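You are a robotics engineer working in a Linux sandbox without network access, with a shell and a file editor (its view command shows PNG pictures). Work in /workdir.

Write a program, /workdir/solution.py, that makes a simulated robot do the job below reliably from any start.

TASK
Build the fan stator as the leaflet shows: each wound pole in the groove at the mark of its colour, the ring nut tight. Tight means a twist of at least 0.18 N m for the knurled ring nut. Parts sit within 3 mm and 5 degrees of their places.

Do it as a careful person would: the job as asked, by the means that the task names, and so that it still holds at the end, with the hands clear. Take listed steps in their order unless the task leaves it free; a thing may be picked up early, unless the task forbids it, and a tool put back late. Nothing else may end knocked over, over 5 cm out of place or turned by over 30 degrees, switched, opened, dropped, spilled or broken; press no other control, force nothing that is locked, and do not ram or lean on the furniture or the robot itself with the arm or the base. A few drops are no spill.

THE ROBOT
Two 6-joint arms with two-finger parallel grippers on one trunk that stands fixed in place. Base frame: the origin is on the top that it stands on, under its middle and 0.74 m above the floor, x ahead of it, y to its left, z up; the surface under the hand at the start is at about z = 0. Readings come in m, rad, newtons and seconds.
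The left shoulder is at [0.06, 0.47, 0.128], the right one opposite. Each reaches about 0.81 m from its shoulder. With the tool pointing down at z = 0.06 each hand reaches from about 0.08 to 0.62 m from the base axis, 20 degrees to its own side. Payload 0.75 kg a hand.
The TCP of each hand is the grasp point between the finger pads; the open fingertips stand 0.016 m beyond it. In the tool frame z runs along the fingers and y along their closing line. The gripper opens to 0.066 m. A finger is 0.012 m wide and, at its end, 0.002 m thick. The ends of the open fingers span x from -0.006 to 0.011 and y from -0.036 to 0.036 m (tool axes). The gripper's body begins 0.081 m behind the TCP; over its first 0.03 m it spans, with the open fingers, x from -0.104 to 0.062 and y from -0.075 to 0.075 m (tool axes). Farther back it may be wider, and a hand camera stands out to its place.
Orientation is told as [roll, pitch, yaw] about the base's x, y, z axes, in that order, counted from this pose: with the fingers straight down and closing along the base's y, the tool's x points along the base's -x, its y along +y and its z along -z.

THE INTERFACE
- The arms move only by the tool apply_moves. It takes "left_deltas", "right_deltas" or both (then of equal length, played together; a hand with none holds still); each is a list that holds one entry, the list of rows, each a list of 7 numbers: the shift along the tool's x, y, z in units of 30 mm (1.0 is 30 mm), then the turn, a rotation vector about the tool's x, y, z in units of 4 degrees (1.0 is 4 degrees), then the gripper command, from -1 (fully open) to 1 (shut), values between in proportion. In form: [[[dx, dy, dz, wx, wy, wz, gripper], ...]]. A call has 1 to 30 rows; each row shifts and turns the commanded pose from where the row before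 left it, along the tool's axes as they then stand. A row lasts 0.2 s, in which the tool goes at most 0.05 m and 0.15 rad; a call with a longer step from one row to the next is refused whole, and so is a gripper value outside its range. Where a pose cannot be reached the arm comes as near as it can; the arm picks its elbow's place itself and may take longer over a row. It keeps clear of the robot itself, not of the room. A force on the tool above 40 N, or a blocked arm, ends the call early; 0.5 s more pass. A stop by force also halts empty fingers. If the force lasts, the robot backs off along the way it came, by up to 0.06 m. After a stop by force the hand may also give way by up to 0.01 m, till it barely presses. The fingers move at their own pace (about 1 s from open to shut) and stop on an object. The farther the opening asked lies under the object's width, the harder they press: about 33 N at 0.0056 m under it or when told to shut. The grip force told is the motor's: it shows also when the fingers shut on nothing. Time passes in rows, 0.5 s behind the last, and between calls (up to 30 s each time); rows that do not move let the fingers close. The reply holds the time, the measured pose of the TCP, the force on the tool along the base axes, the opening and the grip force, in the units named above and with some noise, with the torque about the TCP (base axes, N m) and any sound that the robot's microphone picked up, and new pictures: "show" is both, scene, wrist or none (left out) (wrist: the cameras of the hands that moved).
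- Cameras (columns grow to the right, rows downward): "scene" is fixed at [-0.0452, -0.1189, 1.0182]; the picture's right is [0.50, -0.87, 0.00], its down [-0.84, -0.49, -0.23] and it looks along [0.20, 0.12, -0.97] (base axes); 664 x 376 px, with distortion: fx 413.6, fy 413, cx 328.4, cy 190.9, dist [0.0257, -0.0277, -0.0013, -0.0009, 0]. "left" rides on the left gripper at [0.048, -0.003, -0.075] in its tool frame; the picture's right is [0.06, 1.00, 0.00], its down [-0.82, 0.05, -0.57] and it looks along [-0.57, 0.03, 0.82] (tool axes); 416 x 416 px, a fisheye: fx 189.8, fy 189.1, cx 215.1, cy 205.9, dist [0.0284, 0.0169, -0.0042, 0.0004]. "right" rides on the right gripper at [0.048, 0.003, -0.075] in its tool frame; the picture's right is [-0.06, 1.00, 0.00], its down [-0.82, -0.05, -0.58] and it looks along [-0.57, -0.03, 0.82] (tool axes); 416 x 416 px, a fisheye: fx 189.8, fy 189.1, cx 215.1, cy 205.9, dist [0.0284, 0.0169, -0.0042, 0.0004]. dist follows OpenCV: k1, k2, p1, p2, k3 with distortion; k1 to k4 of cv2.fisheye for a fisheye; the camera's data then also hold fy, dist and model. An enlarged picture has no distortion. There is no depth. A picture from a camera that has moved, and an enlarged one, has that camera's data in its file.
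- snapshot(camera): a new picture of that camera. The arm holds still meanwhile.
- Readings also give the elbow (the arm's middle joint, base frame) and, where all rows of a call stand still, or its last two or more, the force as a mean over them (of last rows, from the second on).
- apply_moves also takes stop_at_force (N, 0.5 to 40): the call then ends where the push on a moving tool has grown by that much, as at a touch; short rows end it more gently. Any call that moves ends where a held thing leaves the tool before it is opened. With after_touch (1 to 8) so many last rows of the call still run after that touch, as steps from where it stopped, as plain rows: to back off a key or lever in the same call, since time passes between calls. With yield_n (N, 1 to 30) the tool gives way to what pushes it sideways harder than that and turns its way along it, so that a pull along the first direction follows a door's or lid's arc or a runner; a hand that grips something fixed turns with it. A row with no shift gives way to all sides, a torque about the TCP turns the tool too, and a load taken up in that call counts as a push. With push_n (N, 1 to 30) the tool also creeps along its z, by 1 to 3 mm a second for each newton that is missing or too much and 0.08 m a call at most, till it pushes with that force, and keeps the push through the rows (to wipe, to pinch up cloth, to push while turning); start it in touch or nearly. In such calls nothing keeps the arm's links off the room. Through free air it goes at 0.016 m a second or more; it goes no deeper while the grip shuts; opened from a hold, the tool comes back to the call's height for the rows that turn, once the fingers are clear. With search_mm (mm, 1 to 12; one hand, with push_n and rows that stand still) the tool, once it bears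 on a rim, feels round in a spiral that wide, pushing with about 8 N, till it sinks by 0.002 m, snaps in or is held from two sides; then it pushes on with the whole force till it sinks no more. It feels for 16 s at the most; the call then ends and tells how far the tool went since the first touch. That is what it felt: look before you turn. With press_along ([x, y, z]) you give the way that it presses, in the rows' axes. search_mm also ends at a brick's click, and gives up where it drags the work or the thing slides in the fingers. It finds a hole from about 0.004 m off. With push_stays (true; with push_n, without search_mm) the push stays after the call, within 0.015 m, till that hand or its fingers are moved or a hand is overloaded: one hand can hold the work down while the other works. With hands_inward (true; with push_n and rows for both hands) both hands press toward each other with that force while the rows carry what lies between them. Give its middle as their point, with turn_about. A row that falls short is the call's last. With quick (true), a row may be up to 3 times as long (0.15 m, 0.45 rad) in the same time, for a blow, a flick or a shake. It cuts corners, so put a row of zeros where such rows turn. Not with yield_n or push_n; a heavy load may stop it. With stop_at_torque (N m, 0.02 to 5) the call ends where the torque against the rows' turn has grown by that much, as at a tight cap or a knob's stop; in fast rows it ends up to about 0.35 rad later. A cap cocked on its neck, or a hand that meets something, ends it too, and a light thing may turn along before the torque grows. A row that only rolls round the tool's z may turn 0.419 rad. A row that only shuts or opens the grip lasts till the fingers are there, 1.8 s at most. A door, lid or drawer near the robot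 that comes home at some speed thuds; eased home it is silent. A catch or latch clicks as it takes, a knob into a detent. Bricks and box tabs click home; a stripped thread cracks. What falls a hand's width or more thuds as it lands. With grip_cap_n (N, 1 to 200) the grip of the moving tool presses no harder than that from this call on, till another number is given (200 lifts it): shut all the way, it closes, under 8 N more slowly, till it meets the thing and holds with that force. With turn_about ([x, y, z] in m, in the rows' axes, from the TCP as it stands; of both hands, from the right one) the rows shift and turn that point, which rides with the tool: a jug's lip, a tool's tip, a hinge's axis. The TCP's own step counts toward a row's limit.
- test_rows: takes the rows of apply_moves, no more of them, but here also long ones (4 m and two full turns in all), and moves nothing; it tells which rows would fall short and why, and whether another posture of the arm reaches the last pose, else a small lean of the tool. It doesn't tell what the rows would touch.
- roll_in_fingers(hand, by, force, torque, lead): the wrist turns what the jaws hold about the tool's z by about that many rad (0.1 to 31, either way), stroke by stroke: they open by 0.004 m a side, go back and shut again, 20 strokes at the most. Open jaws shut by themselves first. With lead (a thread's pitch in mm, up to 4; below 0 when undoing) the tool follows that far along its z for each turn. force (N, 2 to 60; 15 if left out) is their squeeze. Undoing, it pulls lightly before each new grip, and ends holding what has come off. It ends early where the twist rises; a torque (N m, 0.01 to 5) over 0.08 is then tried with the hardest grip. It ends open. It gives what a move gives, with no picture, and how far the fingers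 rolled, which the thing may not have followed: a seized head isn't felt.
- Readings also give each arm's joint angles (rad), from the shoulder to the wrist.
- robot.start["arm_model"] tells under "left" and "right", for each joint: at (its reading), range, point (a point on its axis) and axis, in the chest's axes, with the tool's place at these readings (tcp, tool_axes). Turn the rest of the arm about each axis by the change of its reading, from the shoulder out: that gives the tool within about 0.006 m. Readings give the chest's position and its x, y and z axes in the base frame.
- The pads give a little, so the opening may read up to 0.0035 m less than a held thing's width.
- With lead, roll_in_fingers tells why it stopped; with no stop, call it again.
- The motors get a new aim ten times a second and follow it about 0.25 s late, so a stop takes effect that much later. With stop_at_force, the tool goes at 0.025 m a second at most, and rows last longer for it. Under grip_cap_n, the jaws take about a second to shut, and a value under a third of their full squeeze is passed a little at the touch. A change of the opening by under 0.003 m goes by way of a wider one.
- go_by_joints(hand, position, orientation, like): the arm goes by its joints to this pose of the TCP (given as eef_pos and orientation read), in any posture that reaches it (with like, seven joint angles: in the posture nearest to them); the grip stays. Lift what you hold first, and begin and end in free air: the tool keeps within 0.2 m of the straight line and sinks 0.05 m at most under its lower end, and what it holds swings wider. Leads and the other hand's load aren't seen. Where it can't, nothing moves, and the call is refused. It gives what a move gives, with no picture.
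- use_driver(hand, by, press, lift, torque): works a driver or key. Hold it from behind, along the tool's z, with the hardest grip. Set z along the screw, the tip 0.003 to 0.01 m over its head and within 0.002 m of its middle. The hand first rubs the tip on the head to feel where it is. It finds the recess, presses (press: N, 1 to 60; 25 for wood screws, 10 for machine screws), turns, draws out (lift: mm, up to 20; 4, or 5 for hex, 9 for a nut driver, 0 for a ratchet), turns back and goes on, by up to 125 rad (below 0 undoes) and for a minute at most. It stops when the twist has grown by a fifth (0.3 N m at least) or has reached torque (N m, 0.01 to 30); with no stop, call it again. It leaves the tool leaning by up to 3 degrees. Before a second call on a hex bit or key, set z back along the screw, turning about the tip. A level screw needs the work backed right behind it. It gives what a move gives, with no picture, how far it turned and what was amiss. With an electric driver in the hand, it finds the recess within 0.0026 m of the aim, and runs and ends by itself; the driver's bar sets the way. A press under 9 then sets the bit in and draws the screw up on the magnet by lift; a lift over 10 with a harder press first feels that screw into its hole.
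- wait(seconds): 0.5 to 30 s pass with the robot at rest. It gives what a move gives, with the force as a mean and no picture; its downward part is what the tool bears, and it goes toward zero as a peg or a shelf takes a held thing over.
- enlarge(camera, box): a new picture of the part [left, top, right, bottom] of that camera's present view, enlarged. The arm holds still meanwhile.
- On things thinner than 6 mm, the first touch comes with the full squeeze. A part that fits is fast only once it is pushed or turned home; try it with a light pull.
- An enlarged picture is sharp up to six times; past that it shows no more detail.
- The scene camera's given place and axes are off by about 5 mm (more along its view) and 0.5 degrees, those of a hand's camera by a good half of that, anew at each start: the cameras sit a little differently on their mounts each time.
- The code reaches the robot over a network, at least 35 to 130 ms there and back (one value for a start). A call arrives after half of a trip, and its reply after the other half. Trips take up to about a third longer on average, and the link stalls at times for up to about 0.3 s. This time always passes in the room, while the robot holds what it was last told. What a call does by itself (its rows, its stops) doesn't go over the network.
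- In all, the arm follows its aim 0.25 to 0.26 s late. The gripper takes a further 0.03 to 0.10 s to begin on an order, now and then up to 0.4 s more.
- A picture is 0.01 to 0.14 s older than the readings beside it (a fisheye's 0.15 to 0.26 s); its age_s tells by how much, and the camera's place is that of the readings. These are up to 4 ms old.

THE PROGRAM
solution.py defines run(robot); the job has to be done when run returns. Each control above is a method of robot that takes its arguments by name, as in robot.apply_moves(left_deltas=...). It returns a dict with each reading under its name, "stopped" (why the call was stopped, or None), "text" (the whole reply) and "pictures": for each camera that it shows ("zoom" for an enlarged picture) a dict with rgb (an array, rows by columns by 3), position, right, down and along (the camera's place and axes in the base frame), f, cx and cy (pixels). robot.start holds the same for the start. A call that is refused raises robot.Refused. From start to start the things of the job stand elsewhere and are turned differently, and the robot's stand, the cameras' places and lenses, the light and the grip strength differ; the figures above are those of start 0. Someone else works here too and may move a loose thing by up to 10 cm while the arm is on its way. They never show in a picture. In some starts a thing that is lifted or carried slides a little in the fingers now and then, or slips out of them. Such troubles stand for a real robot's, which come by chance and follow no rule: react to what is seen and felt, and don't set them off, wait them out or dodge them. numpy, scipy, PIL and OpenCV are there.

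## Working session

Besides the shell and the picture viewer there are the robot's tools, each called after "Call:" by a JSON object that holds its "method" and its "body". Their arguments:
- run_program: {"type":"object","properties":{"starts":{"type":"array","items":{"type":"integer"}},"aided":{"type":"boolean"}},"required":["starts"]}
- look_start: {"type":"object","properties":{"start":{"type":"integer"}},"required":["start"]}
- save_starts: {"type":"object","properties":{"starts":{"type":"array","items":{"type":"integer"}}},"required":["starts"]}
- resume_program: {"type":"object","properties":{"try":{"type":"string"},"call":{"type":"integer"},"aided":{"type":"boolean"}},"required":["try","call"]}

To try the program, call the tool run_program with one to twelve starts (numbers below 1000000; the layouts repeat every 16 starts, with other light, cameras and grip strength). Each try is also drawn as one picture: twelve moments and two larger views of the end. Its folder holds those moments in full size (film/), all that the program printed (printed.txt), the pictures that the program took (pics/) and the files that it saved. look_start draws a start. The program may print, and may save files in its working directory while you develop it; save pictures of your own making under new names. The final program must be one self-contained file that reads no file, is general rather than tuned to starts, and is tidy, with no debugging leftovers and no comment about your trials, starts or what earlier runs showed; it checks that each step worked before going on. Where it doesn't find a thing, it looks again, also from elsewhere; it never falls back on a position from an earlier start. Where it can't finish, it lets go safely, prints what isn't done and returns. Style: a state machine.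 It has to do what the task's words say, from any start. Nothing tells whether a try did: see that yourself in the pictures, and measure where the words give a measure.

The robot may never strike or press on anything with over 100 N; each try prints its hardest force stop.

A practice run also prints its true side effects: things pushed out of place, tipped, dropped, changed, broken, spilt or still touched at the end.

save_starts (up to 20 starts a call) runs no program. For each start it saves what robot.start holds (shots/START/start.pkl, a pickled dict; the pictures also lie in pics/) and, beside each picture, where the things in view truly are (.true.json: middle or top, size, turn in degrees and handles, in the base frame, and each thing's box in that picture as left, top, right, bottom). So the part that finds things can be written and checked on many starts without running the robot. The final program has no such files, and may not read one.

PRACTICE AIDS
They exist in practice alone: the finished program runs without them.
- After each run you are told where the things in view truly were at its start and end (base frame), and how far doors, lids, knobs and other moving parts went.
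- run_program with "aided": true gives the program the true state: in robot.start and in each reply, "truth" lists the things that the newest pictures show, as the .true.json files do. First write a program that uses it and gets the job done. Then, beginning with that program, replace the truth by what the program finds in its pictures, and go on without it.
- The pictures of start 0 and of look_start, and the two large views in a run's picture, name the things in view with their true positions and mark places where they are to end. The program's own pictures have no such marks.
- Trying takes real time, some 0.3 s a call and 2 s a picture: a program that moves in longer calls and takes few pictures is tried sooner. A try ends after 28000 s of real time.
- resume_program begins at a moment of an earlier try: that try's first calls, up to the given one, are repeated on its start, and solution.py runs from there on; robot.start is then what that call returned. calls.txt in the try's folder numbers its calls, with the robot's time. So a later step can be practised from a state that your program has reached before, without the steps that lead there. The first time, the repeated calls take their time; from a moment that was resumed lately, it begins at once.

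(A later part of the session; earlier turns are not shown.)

```bash
cd /workdir; cat src/i_planner.py
```

```text
# ---------------------------------------------------------------- choosing grasps and moves

# How far above its seat each part leaves the fingers, and at what height it first meets the hub.
LET_GO = {POLE: 0.0, RING: 6.5 * MM, NUT: 13.5 * MM}
FIRST_TOUCH = {POLE: 20 * MM, RING: 25 * MM, NUT: 15 * MM}
# At this height a part is lined up; a pole then clears the bobbins of its neighbours.
LINE_UP = {POLE: 38 * MM, RING: 37 * MM, NUT: 27 * MM}
RING_SEAT, NUT_SEAT = HUB_TOP, HUB_TOP + 10 * MM
MOST_LEAN = 62 * DEG
# A round part that lies upside down is turned over in two quarter turns, by way of a stand on its rim.
TURNING_TILT = 48
# A stroke of the rake: how far (mm) it has come in toward the arm, how high it is over the part's crest,
# and by how many mrad the elbow presses it down. It bears hard at first, and eases off lest a part that tips is squeezed out.
RAKING = np.array([(3, 30, 0), (0, 0, 0), (0, 0, 30), (17, 0, 28), (26, -1, 22), (36, -3, 10), (50, -4, 10), (55, 45, 0)])
RIM_RESTS = [heading(yaw * DEG) for yaw in range(0, 360, 40)]

# A grasp's frame is the tool's in the part's; only a firm one serves for fitting the part to the hub.
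Grasp = collections.namedtuple("Grasp", "frame width opening cost firm")
# A move takes the part to its seat, given in the hub's frame, or to a stand on the bench; with neither, it serves as a rake.
Move = collections.namedtuple("Move", "cost arm part grasp stand seat")


def grasps_of(shape, centre, width, tilts, reaches, firm_tilts=(), shun=None):
    """Grasps that close along the y of the frame centre, tilted about it, by (depth, rise, cost) of the fingertips."""
    grasps = []
    for flip, tilt, (depth, rise, extra), margin in itertools.product((0, np.pi), tilts, reaches, (14 * MM, 8 * MM)):
        frame = centre @ pose(turn(Y * tilt * DEG), rise * MM * Z) @ tool_down(flip, -depth * MM * Z)
        opening = min(width + margin, WIDEST)
        points = apply(inverse(frame), shape.points)
        if shun and shun.gap(apply(frame, fingers(width).corners)).min() < 2.6 * MM:
            continue
        if all(fingers(gap).gap(points).min() > 1.4 * MM for gap in (width + 4 * MM, opening)):
            firm = tilt in firm_tilts and rise == 0
            if firm and shape is NUT:
                frame = frame @ shift(FINGERTIPS * X)
            awkward = min(abs(tilt), 45) / 100 + 0.6 * (margin < 10 * MM) + 0.5 * (shape is POLE and firm and flip > 0)
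            grasps.append(Grasp(frame, width, opening, extra + awkward, firm))
    return grasps


def all_grasps():
    """A pole is held by its terminal block or, only to shift it, over its body; ring and nut by their rims."""
    terminal, tilts, around = shift(np.array([47.4, 0, 38]) * MM), range(-90, 91, 15), range(0, 360, 15)
    reaches = [(5.5, 0, 0), (4.3, 0, 0.1), (3, 0, 0.2), (3, 2.5, 0.5), (0, 1.5, 0.8), (2, 5, 1.0)]
    plain = [(3, 0, 0.2), (0.5, 0, 0.5)]
    pole = (grasps_of(POLE, terminal, 11.6 * MM, tilts, reaches, (0, 15, 30), BOBBIN)
            + grasps_of(POLE, terminal @ pose(turn(Z * 90 * DEG)), 14 * MM, tilts, reaches, shun=BOBBIN)
            + grasps_of(POLE, pose(turn(X * 90 * DEG), np.array([46.5, 0, 22.5]) * MM), 45 * MM, around, plain)
            + grasps_of(POLE, pose(turn(Z * 90 * DEG), np.array([39.6, 0, 15]) * MM), 38.2 * MM, around, plain)
            + grasps_of(POLE, shift(np.array([30.3, 0, 15]) * MM), 17.8 * MM, range(-165, 0, 15), [(4, 0, 0.4), (2, 0, 0.7)]))
    ring, nut = [], []
    for across in (turn(Z * yaw * DEG) for yaw in range(0, 180, 20)):
        for grasps, shape, width, depth, firm in ((ring, RING, 54 * MM, 2, (0, -15, 15)), (nut, NUT, 27.8 * MM, 3, (0,))):
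            centre, rise = pose(across, shape.centre), 8.7 - shape.centre[2] / MM
            grasps += grasps_of(shape, centre, width, firm + (-30, 30, -90, 90, 180), [(depth, 0, 0), (0, 0, 0.4)], firm)
            for side, tilt in ((1, TURNING_TILT), (-1, 180 - TURNING_TILT)):
                grasps += grasps_of(shape, centre, width, (-tilt, tilt), [(3, side * rise, 0.2)])
    return {POLE: pole, RING: ring, NUT: nut}


def over_floor(tools):
    """Whether the hand's body stays off the bench at these frames of the tool."""
    return (tools[..., 2, :3] @ BODY_CORNERS.T).min(-1) + tools[..., 2, 3] > 8 * MM


def rests(shape):
    """Those of a shape's own directions that can point upward when it rests on the bench."""
    return POLE_RESTS if shape is POLE else [Z, -Z] + RIM_RESTS


def resting(shape, up, yaw, spot):
    """The pose of a shape that rests on the spot with this direction of its own upward."""
    rotation = turn(Z * yaw) @ (swing(up, Z) if up[2] > -1 else turn(X * np.pi))
    return pose(rotation, spot - rotation @ shape.centre * (1, 1, 0) - Z * (shape.corners @ up).min())


def spun_like(frame, other):
    """The pose of a round part, spun about its own axis to be most like the other."""
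    return pose(swing(other[:3, 2], frame[:3, 2]) @ other[:3, :3], frame[:3, 3])


def centred(hold, grasp):
    """A part's pose in the tool's frame once the closing fingers have pushed it to their middle."""
    return shift(-Y * apply(hold, grasp.frame[:3, 3])[1]) @ hold


class Planner:
    """Finds the next move: to the seat if one grasp serves at both ends, else by way of a stand on the bench."""

    def __init__(self, bench, arms):
        self.bench, self.arms, self.grasps = bench, arms, all_grasps()
        self.pinches = grasps_of(RING, pose(turn(X * 90 * DEG), RING.centre), 10 * MM, range(0, 360, 15), [(-21, 0, 0)])
        self.failed = []

    def seats(self, kind):
        """The free places of this kind, each as the list of its poses in the hub's frame."""
        if kind not in MARKS:
            return [[pose(turn(Z * yaw * DEG), Z * (RING_SEAT if kind == COPPER else NUT_SEAT)) for yaw in range(0, 360, 30)]]
        free = [k for k in range(MARKS.index(kind), GROOVES, 3) if k not in self.bench.filled()]
        return [[pose(turn(Z * PITCH * k), DISC_TOP * Z)] for k in free]

    def stands(self, part, ups=(Z,)):
        """Poses in which the part can be put down on a free and flat spot, and what speaks against each."""
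        bench = self.bench
        spots = (raster(31, 25 * MM) + bench.middle * (1, 1, 0)).reshape(-1, 3)
        spots = spots[(spots[:, 0] > 0.06) & (spots[:, 0] < bench.middle[0] + 0.12)]
        rim = np.array(circle(part.shape.radius + 4 * MM, 12)) @ np.eye(2, 3)
        heights = 20 * MM - bench.floor_gap(spots[:, None] + rim + 20 * MM * Z)
        spots[:, 2] = heights.max(1)
        room = bench.gap(spots + 20 * MM * Z, part) - part.shape.radius
        chosen = (np.ptp(heights, axis=1) < 0.5 * MM) & (room > 12 * MM)
        costs = 2 * norm(spots - part.middle) + 2 * norm(spots - bench.middle) + 30 * np.maximum(0.04 - room, 0)
        chosen &= costs <= np.sort(np.r_[costs[chosen], np.full(1001, np.inf)])[1000 // len(ups)]
        turns = np.array([resting(part.shape, up, yaw * DEG, np.zeros(3)) for up in ups for yaw in range(0, 360, 30)])
        frames = np.repeat(turns[None], chosen.sum(), 0)
        frames[..., :3, 3] += spots[chosen, None]
        return frames.reshape(-1, 4, 4), np.repeat(costs[chosen], len(turns))

    def efforts(self, arm, frames, grasps):
        """For each pose of a part and each grasp, how awkward it is for the arm; infinite where out of reach."""
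        tools = np.asarray(frames)[:, None] @ np.reshape([grasp.frame for grasp in grasps], (-1, 4, 4))
        lean = np.arccos(np.clip(-tools[..., 2, 2], -1, 1))
        costs = np.full(lean.shape, np.inf)
        near = (lean < MOST_LEAN) & (norm(tools[..., :3, 3] - arm.shoulder) < 0.82)
        near[near] = over_floor(tools[near])
        joints = arm.solve(arm.stages(tools[near]))
        room = np.minimum(joints - arm.limits[0], arm.limits[1] - joints).min((1, 2))
        usable = (room > 0.03) & (np.ptp(joints, axis=1).max(1) < 0.7)
        costs[near] = np.where(usable, 1.5 * lean[near] ** 2 + 3 * np.maximum(0.3 - room, 0), np.inf)
        return costs

    def crowding(self, arm, part, frame, grasp, placing=False):
        """How little room the hand has for this grasp of the part at this pose; infinite where it has none."""
        joints = arm.solve(arm.stages(frame @ grasp.frame))
        floor = np.clip(self.bench.floor_gap(apply(frame, part.shape.corners)).min(), -4 * MM, 2 * MM)
        opening = min(grasp.opening, grasp.width + 8 * MM) if placing else grasp.opening
        spare = self.bench.clearance(arm, joints, opening, part, floor=floor, alone=True)
        return np.inf if spare.min() < 0 or spare[2:].min() < 4 * MM else max(0, 1 - spare.min() / (5 * MM))

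    def allows(self, arm, part, frame, grasp):
        return np.isfinite(self.efforts(arm, [frame], [grasp])[0, 0]) and np.isfinite(self.crowding(arm, part, frame, grasp))

    def repeats(self, arm, tool):
        """How often the arm has failed at about this frame of the tool."""
        return sum(one is arm and norm(difference(tool, other) * np.repeat([15, 1], 3)) < 0.4 for one, other in self.failed)

    def picks(self, arm, part, frame, grasps=None):
        """The best grasps, of these or of all, by which the arm can take the part from this pose, with their costs."""
        grasps = grasps or self.grasps[part.shape]
        costs = self.efforts(arm, [frame], grasps)[0] + [grasp.cost for grasp in grasps]
        picks, served = [], []
        for index in np.argsort(costs)[:np.isfinite(costs).sum()]:
            grasp = grasps[index]
            key = tuple(grasp.frame[:3, :3].round(2).ravel())
            cost = np.inf if key in served else costs[index] + self.crowding(arm, part, frame, grasp)
            if np.isfinite(cost):
                served.append(key)
                picks.append((cost + 1.5 * self.repeats(arm, frame @ grasp.frame), grasp))
        return picks

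    def transfers(self, arm, part, picks, goals, costs=0.0):
        """Yields cost, grasp and the goal's number for the ways to put the part down, the likely best first."""
        totals = self.efforts(arm, goals, [grasp for _, grasp in picks]) + [cost for cost, _ in picks] + np.reshape(costs, (-1, 1))
        for index in np.argsort(totals, axis=None)[:min(np.isfinite(totals).sum(), 400)]:
            goal, pick = np.unravel_index(index, totals.shape)
            cost = totals[goal, pick] + self.crowding(arm, part, goals[goal], picks[pick][1], placing=True)
            if np.isfinite(cost):
                yield cost, picks[pick][1], goal

    def release_poses(self, part, seats):
        return self.bench.hub @ shift(LET_GO[part.shape] * Z) @ np.array(seats)

    def direct(self, part, frame, places):
        """For each place, the best move of the part from this pose to it, or None."""
        firm = [grasp for grasp in self.grasps[part.shape] if grasp.firm]
        picks = [(arm, self.picks(arm, part, frame, firm)) for arm in self.arms]
        moves = []
        for seats in places:
            ways = [Move(cost, arm, part, grasp, None, seats[goal]) for arm, own in picks for cost, grasp, goal in
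                    itertools.islice(self.transfers(arm, part, own, self.release_poses(part, seats)), 3)]
            moves.append(min(ways, key=lambda move: move.cost, default=None))
        return moves

    def staged(self, part, frame, places):
        """A move to an upright stand from which the part can go straight to one of the places, or None."""
        stands, costs = self.stands(part)
        firm = [grasp for grasp in self.grasps[part.shape] if grasp.firm and grasp.cost < 0.9]
        ends = self.release_poses(part, sum(places, []))
        costs += np.min([(self.efforts(arm, stands, firm) + self.efforts(arm, ends, firm).min(0)
                          + [grasp.cost for grasp in firm]).min(1) for arm in self.arms], 0)
        return self.aside(part, frame, stands, costs, lambda stand: any(self.direct(part, stand, places)))

    def twice_staged(self, part, frame, places):
        """A move to a stand, on any side of the part, from which it can be stood upright, or None."""
        stands, costs = self.stands(part, rests(part.shape))
        onward = {tuple(grasp.frame[:3, :3].round(2).ravel()): grasp for grasp in self.grasps[part.shape]
                  if grasp.frame[2, 2] < -np.cos(MOST_LEAN) and over_floor(grasp.frame)}
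        costs += np.concatenate([np.min([self.efforts(arm, some, list(onward.values())).min(1) for arm in self.arms], 0)
                                 for some in np.array_split(stands, 8)])
        return self.aside(part, frame, stands, costs, lambda stand: self.staged(part, stand, places))

    def aside(self, part, frame, stands, costs, leads_on):
        """The best move to one of the stands that passes the test, or None."""
        moves = []
        for arm in self.arms:
            tried = []
            for cost, grasp, goal in self.transfers(arm, part, self.picks(arm, part, frame), stands, costs):
                if len(tried) == 8:
                    break
                if all(norm(difference(stands[goal], other) * np.repeat([20, 1], 3)) > 0.9 for other in tried):
                    tried.append(stands[goal])
                    if leads_on(stands[goal]):
                        moves.append(Move(cost, arm, part, grasp, stands[goal], None))
                        break
        return min(moves, key=lambda move: move.cost, default=None)

    def any_stand(self, arm, part, grasp):
        """A stand, upright if may be, for a part that the arm holds by this grasp, or None."""
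        for ups in ([Z], POLE_RESTS[1:]) if part.shape is POLE else ([Z], RIM_RESTS, [-Z]):
            stands, costs = self.stands(part, ups)
            for _, _, goal in self.transfers(arm, part, [(0, grasp)], stands, costs):
                if not self.repeats(arm, stands[goal] @ grasp.frame):
                    return stands[goal]
        return None

    def next_move(self, parts):
        """The next move toward the hub for one of these parts, all of one kind, or None."""
        places = self.seats(parts[0].kind)
        table = [self.direct(part, part.frame, places) for part in parts]
        pairings = [[row[k] for row, k in zip(table, order)] for order in itertools.permutations(range(len(places)), len(parts))]
        moves = min(pairings, key=lambda pairing: sum(move.cost if move else 8 for move in pairing))
        if any(moves):
            return min(filter(None, moves), key=lambda move: move.cost)
        staged = (plan(part, part.frame, places) for plan in (self.staged, self.twice_staged) for part in parts)
        return next(filter(None, staged), None)

    def hinders(self, other, parts):
        """Whether there would be a move for one of the parts if the other were not there."""
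        self.bench.parts.remove(other)
        move = self.next_move(parts)
        self.bench.parts.append(other)
        return move is not None

    def clearing_move(self, parts):
        """A move that only takes a neighbour, or one of these parts, to a handier place; None if there is none."""
        gaps = {other: min(norm(other.middle - part.middle) for part in parts)
                for other in self.bench.parts if other.seat is None and other not in parts}
        near = sorted((other for other in gaps if gaps[other] < 0.17), key=gaps.get)
        in_the_way = [other for other in near[:4] if self.hinders(other, parts)]
        for part in in_the_way + parts + [other for other in near if gaps[other] < 0.075]:
            stands, costs = self.stands(part, rests(part.shape))
            places = stands[:, :3, 3]
            costs += 8 * np.min([np.abs(norm(places - arm.shoulder) - 0.38) for arm in self.arms], 0)
            costs += np.where(np.min([norm(places - one.middle) for one in parts], 0) < 0.14, 9, 0) + (stands[:, 2, 2] < 0.9)
            move = self.aside(part, part.frame, stands, costs, lambda stand: True)
            if move:
                return move
        return None

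    def out_of_reach(self):
        """The loose parts that lie too far off for any grasp."""
        return [part for part in self.bench.parts if part.seat is None and part.shape is not RING
                and all(norm(part.middle - arm.shoulder) > 0.7 and not self.picks(arm, part, part.frame) for arm in self.arms)]

    def raking_move(self, parts):
        """If one of the parts is out of reach: a move that pinches the ring by its faces, or stands it on its rim for that."""
        ring = next((part for part in self.bench.parts if part.shape is RING and part.seat is None), None)
        far = [part for part in self.out_of_reach() if part in parts]
        if not ring or not far:
            return None
        arm = min(self.arms, key=lambda arm: norm(arm.shoulder - far[0].middle))
        for cost, grasp in sorted(self.picks(arm, ring, ring.frame, self.pinches), key=lambda pick: pick[0]):
            return Move(cost, arm, ring, grasp, None, None)
        stands, costs = self.stands(ring, RIM_RESTS)
        return self.aside(ring, ring.frame, stands, costs, lambda stand: self.picks(arm, ring, stand, self.pinches))

    def stroke(self, arm, part):
        """Postures in which the held ring comes down on a far part, draws it in and rises again; or None.

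        The ring slopes down over the part's crest as steeply, and laps over it as far, as the arm's length allows.
        """
        outward, corners = unit((part.middle - arm.shoulder) * (1, 1, 0)), apply(part.frame, part.shape.corners)
        top = corners[corners[:, 2] > corners[:, 2].max() - 3 * MM]
        crest = top.mean(0) + outward * ((top - top.mean(0)) @ outward).max()
        load, rim = apply(arm.load.hold, RING.corners[::4]), apply(arm.load.hold, RING.centre) + 27 * MM * Z
        way = np.array([pose(turn(np.cross(Z, outward) * 0.3 * inward * DEG), crest + (up * Z - inward * outward) * MM)
                        for inward, up, _ in RAKING])
        choices = np.array(list(itertools.product(np.arange(-15, 18, 0.5), np.arange(16, 50, 0.5), (1, -1))))
        laps, slopes, sides = choices[np.argsort(-choices @ (1, 0.3, 0))].T
        holds = np.tile(np.eye(4), (len(laps), 1, 1))
        holds[:, :3, :3] = np.c_[np.cross(outward, Z), -Z, outward] @ spin(X, -slopes * DEG) @ spin(Z, np.arccos(sides))
        holds[:, :3, 3] = (holds[:, :3, :3] @ (np.c_[0 * laps, -5 * sides, laps] * MM - rim)[..., None])[..., 0]
        joints = arm.solve(way @ holds[:, None])
        usable = arm.allows(joints - arm.offsets, -0.12).all(1) & arm.allows(joints[:, [0, -1]], -0.05).all(1)
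        for index in np.flatnonzero(usable & (joints[:, :-2, 2].min(1) > 0.47))[:2400:11]:
            if self.bench.clearance(arm, joints[index], arm.opening, part, load).min() > 0:
                return joints[index] + np.outer(RAKING[:, 2] / 1000, np.eye(6)[2])
        return None
```

```bash
cd /workdir; cat src/g_bench.py
```

```text
# ---------------------------------------------------------------- what is on the bench, and what a hand may not touch

BOARD_TOP = 8 * MM
BOARD, PLATE = slab(-100, 100, 85, -20, 8), slab(-70, 70, 70, -20, 12)
# The leaflet's frame lies in the middle of its foot; it leans back along x.
LEAFLET = Shape([([(x, y, z) for x, z in ((-2, 0), (195, 0), (108, 268), (125, 268)) for y in (-212, 212)], NOTHING)], 1e4)
MAST = Shape([(prism(circle(52, 12), -20, 62), NOTHING), (prism(circle(38, 12), 0, 104), NOTHING),
              (np.vstack([prism(circle(23, 12), 89, 90), prism(circle(23, 12), 499, 500) - 145 * X]), NOTHING)], 1e4)
PEDESTAL = Shape([(prism(circle(112, 8), -20, 22), NOTHING), (prism(circle(62, 12), 0, 150), NOTHING)], 1e4)
# The robot's own guard keeps the commanded hand out of this shape round the arm's foot.
GUARD = Shape([(prism([turn(Z * k * 90 * DEG)[:2, :2] @ (107, y) for k in range(4) for y in (-50, 50)], -20, 87), NOTHING),
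               (prism(circle(75, 12), 0, 135), NOTHING)], 1e4)
# The wall with its window sill, the machine on the right and the tins at the back, from the middle of the bench.
ROOM = Shape([(block(-900, 900, 100, 0, 1500) + 750 * Y, NOTHING), (block(-900, 150, 100, 433, 467) + 680 * Y, NOTHING),
              (block(-900, 50, 100, 0, 1500) - 830 * Y, NOTHING), (block(320, 900, 900, 0, 130), NOTHING)], 1e4)


def box_points(xs, ys, zs, spacing):
    """Points on the faces of a box, all in mm."""
    axes = [np.linspace(a, b, int((b - a) / spacing) + 2) for a, b in (xs, ys, zs)]
    points = np.array(list(itertools.product(*axes)))
    return points[((points == points.min(0)) | (points == points.max(0))).any(1)]


def finger_points():
    """Points round one finger, from its tip upward, in mm."""
    sections = np.array([(0, 5, 0, 1.5), (46, 23, 2, 20), (64, 31, 2, 22), (97, 23, 2, 23)], float)
    points = []
    for up in (0, 3, 7, 12, 18, 25, 33, 43, 54, 66, 80):
        half, inner, outer = (np.interp(up, sections[:, 0], column) for column in sections.T[1:])
        points += [(x, y, -up) for x in np.linspace(-half, half, 3 + int(half / 6)) for y in (inner, outer)]
    return np.array(points)


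FINGER_POINTS = finger_points() * MM
BODY_POINTS = np.vstack([box_points((-27, 25), (-77, 77), (-121, -95), 20), box_points((33, 62), (-13, 13), (-106, -88), 16),
                         box_points((-124, -48), (-36, 36), (-164, -114), 27),
                         box_points((-48, 48), (-48, 48), (-246, -156), 50)]) * MM
BODY_CORNERS = BODY_POINTS[ConvexHull(BODY_POINTS).vertices]
ELBOW_POINTS = np.vstack([box_points((-15, 75), (-53, 53), (200, 308), 60),
                          [(x, y, 317) for x in range(-15, 76, 18) for y in (-47, 47)]]) * MM


def hand_points(opening):
    """Points on a hand, in the tool's frame, and the room that each is to keep."""
    finger = FINGER_POINTS + Y * opening / 2
    points = np.vstack([finger, finger * (1, -1, 1), BODY_POINTS])
    return points, np.minimum(1.5 * MM - 0.06 * points[:, 2], 8 * MM)


def rod_gap(points, start, end, radius):
    along = end - start
    share = np.clip(((points - start) * along).sum(-1) / (along * along).sum(-1), 0, 1)
    return norm(points - start - share[..., None] * along) - radius


class Part:
    """A pole, the ring or the nut: its pose on the bench, in the hand (hold) and on the hub (seat)."""

    def __init__(self, kind, frame, seen_from):
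        self.kind, self.name, self.frame, self.seen_from = kind, NAMES[kind], frame, seen_from
        self.hold = self.seat = None

    @property
    def shape(self):
        return SHAPES[self.kind]

    @property
    def loose(self):
        return self.hold is None and self.seat is None

    @property
    def middle(self):
        return apply(self.frame, self.shape.centre)


class Bench:
    """The robot's map of the bench."""
    CELL = 4 * MM
    GRID = raster(330, CELL) + (0.25, 0, 4 * MM)

    def __init__(self, arms, hub):
        self.arms, self.hub, self.parts, self.boards = arms, hub, [], []
        self.plate = np.eye(4)
        self.centre_on_hub()
        self.green, self.pale, self.olive = np.zeros((3,) + self.GRID.shape[:2], np.float32)

    def centre_on_hub(self):
        """Takes the hub's place as the middle of the bench, with the leaflet close behind it till that is seen."""
        self.middle = self.hub[:3, 3].copy()
        self.leaflet = shift(self.middle + 0.115 * X)

    def move_hub(self, hub):
        self.hub = hub
        for part in self.parts:
            if part.seat is not None:
                part.frame = hub @ part.seat

    def filled(self):
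        """The numbers of the grooves that hold a pole."""
        seats = [part.seat for part in self.parts if part.shape is POLE and part.seat is not None]
        return tuple(sorted(round(np.arctan2(seat[1, 0], seat[0, 0]) / PITCH) % GROOVES for seat in seats))

    def paint(self, view):
        """Notes from a wide picture where the bench is green, where a board or paper lies, and where the hub's plate."""
        sight = self.GRID - view.frame[:3, 3]
        pixels = view.project(self.GRID)
        weight = np.float32((norm(sight) < 0.55) * view.inside(pixels, 12) * (unit(sight)[..., 2] / norm(sight)) ** 2)
        (warm, yellow), light = cv2.split(sample(view.chroma, pixels)), sample(view.rgb[..., 1], pixels)
        green = (warm < -0.04) & (np.abs(yellow - 0.045) < 0.05) & (light > 35)
        grey = ~green & (np.abs(warm) < 0.04) & (light > 0.6 * np.median(np.r_[light[green & (weight > 0)], 100]))
        self.green += weight * green
        self.pale += weight * (grey & (np.abs(yellow) < 0.04))
        self.olive += weight * (~green & (np.abs(warm) < 0.04) & (np.abs(yellow - 0.07) < 0.04))

    def rectangle(self, inside, outside, size, yaws, allowed):
        """The pose, and its score, at which a rectangle's rim best parts two kinds of cells."""
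        local = raster(2 * int(norm(size) / 2 / self.CELL) + 11, self.CELL)
        found = []
        for yaw in yaws:
            beyond = (np.abs(local @ turn(Z * yaw))[..., :2] - np.array(size) / 2).max(-1)
            score = 0
            for cells, side in ((inside, -1), (outside, 1)):
                rim = np.clip(side * beyond / self.CELL + 0.5, 0, 1) * (np.abs(beyond) < 18 * MM)
                score = score + cv2.filter2D(cells, -1, np.float32(rim / rim.sum() / 2), borderType=cv2.BORDER_CONSTANT)
            score = np.where(allowed, score, -1)
            found.append((score.max(), yaw, *self.GRID.reshape(-1, 3)[score.argmax(), :2]))
        score, yaw, x, y = max(found)
        return pose(turn(Z * yaw), (x, y, 0)), score

    def shares(self):
        """For each cell, from -1 to 1, how green it is and how pale."""
        seen = np.maximum(self.green + self.pale + self.olive, 1e-3)
        return (2 * self.green / seen - 1) * (seen > 1e-3), (self.pale - self.green) / seen

    def outline_leaflet(self):
        green, offset = self.shares()[0], self.GRID - self.middle
        ahead = (offset[..., 0] > 0.15) & (norm(offset) < 0.4)
        strip, score = self.rectangle(-green, green, (0.19, 0.42), np.arange(-24, 25, 1.5) * DEG, ahead)
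        if score > 0.3:
            self.leaflet = strip @ shift(-0.095 * X)

    def outline_flats(self):
        (green, pale), offset = self.shares(), self.GRID - self.hub[:3, 3]
        plate = self.rectangle(-green, green, (0.14, 0.14), np.arange(0, 90, 3) * DEG, norm(offset) < 7 * MM)[0]
        self.plate = pose(self.hub[:3, :3].T @ plate[:3, :3])
        behind = apply(inverse(self.leaflet), self.GRID)
        pale[(behind[..., 0] > 0) & (np.abs(behind[..., 1]) < 0.21 + behind[..., 0])] = 0
        self.boards = []
        for _ in range(2):
            board, fit = self.rectangle(pale, -pale, (0.2, 0.17), np.arange(0, 180, 2) * DEG, norm(offset) < 0.45)
            if fit > 0.45:
                self.boards.append(board)
                pale[norm(self.GRID - board[:3, 3]) < 0.13] = 0

    def flats(self):
        return [(PLATE, self.hub @ self.plate)] + [(BOARD, board) for board in self.boards]

    def obstacles(self, but=None):
        """Shapes with their poses, other than the flat things that parts lie on."""
        return ([(HUB, self.hub), (LEAFLET, self.leaflet), (ROOM, shift(self.middle)), (MAST, np.eye(4))]
                + [(PEDESTAL, shift(arm.shoulder * (1, 1, 0))) for arm in self.arms]
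                + [(part.shape, part.frame) for part in self.parts if part is not but and part.hold is None])

    def floor_gap(self, points):
        return np.min([points[..., 2]] + [shape.gap(apply(inverse(frame), points)) for shape, frame in self.flats()], 0)

    def gap(self, points, but=None):
        return np.min([shape.gap(apply(inverse(frame), points)) for shape, frame in self.obstacles(but)], 0)

    def clearance(self, arm, joints, opening, but=None, load=None, floor=0.0, alone=False):
        """For each posture, the room to spare round the arm and the load's points.

        The floor counts as raised by floor; alone leaves the other arm out, as if it were parked.
        The elbow strays far less from its path than the hand, so its room counts fourfold.
        """
        upper, fore, tcp = arm.links(joints)
        tool = tcp @ shift(arm.tips)
        local, room = hand_points(opening)
        count = len(local)
        if load is not None:
            local, room = np.vstack([local, load]), np.r_[room, np.full(len(load), 3 * MM)]
        hand = local @ tool[:, :3, :3].swapaxes(1, 2) + tool[:, None, :3, 3]
        elbow = arm.shoulder + (upper @ UPPER_ARM)[:, None]
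        outer = hand[:, (local[:, 2] < -0.07) & (local[:, 2] > -0.17)]
        own = np.minimum(rod_gap(outer, elbow, elbow + 0.22 * fore[:, None, :, 2], 0.022),
                         rod_gap(outer, arm.shoulder, elbow, 0.045))
        told = arm.forward(joints - arm.offsets)
        guarded = local[:count] @ told[:, :3, :3].swapaxes(1, 2) + (told[:, None, :3, 3] - arm.shoulder * (1, 1, 0))
        own = np.minimum(own.min(1), GUARD.gap(guarded).min(1) - 2 * MM)
        bracket = arm.shoulder + ELBOW_POINTS @ upper.swapaxes(1, 2)
        forearm = elbow + np.linspace(0.06, 0.26, 5)[:, None] * fore[:, None, :, 2]
        points = np.concatenate([hand, bracket, forearm], 1)
        room = np.r_[room, np.full(len(ELBOW_POINTS), 6 * MM), np.full(5, 0.022)]
        gaps = [self.gap(points, but), self.floor_gap(points - floor * Z)]
        for other in self.arms:
            if other is not arm and not alone:
                axes, _, end = other.links(other.joints)
                chain = other.shoulder, other.shoulder + axes @ UPPER_ARM, *apply(end, [-HAND * Z, -0.05 * Z])
                gaps += [rod_gap(points, a, b, radius) for a, b, radius in zip(chain, chain[1:], (0.07, 0.06, 0.13))]
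        worth = np.r_[np.ones(len(local)), np.full(len(ELBOW_POINTS), 4), np.ones(5)]
        return np.minimum(((np.min(gaps, 0) - room) * worth).min(1), own)

    def route(self, arm, goal, margin=0.012):
        """Postures that take the arm and its load clear of everything to the goal, or None."""
        part = arm.load
        load = part and apply(part.hold, part.shape.corners[::4])
        opening = max(arm.opening, arm.opening_asked)

        def spare(joints):
            return self.clearance(arm, joints, opening, part, load, floor=0.045)

        def passable(a, b):
            joints = np.linspace(a, b, int(np.abs(b - a) @ (14, 14, 12, 7, 7, 4)) + 3)
            need = np.minimum(margin, np.minimum(*(end - 2 * MM + 5 * margin * np.abs(joints - q).max(1) for q, end in ends)))
            return all((spare(joints[k::3]) > need[k::3]).all() for k in (1, 2, 0))

        start = arm.joints
        ends = list(zip((start, goal), spare(np.array([start, goal]))))
        if passable(start, goal):
            return [goal]
        chance = np.random.default_rng(0)
        upward = np.array([0, -0.6, -0.4, 0, 0.5, 0])
        reached = [[start], [goal]]
        for size in np.linspace(0.1, 0.9, 60):
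            via = start + (goal - start) * chance.uniform(-0.1, 1.1, 6) + size * (upward + chance.normal(0, 0.5, 6))
            if not arm.allows(via) or spare(via[None])[0] < margin:
                continue
            for side in (0, 1):
                if passable(reached[side][0], via):
                    for far in reached[1 - side][:5]:
                        if passable(via, far):
                            way = [far, via, goal] if side else [via, far, goal]
                            return [q for q in way[:2] if q is not start and q is not goal] + [goal]
                    reached[side].append(via)
        return self.route(arm, goal, 0.003) if margin > 0.003 else None
```

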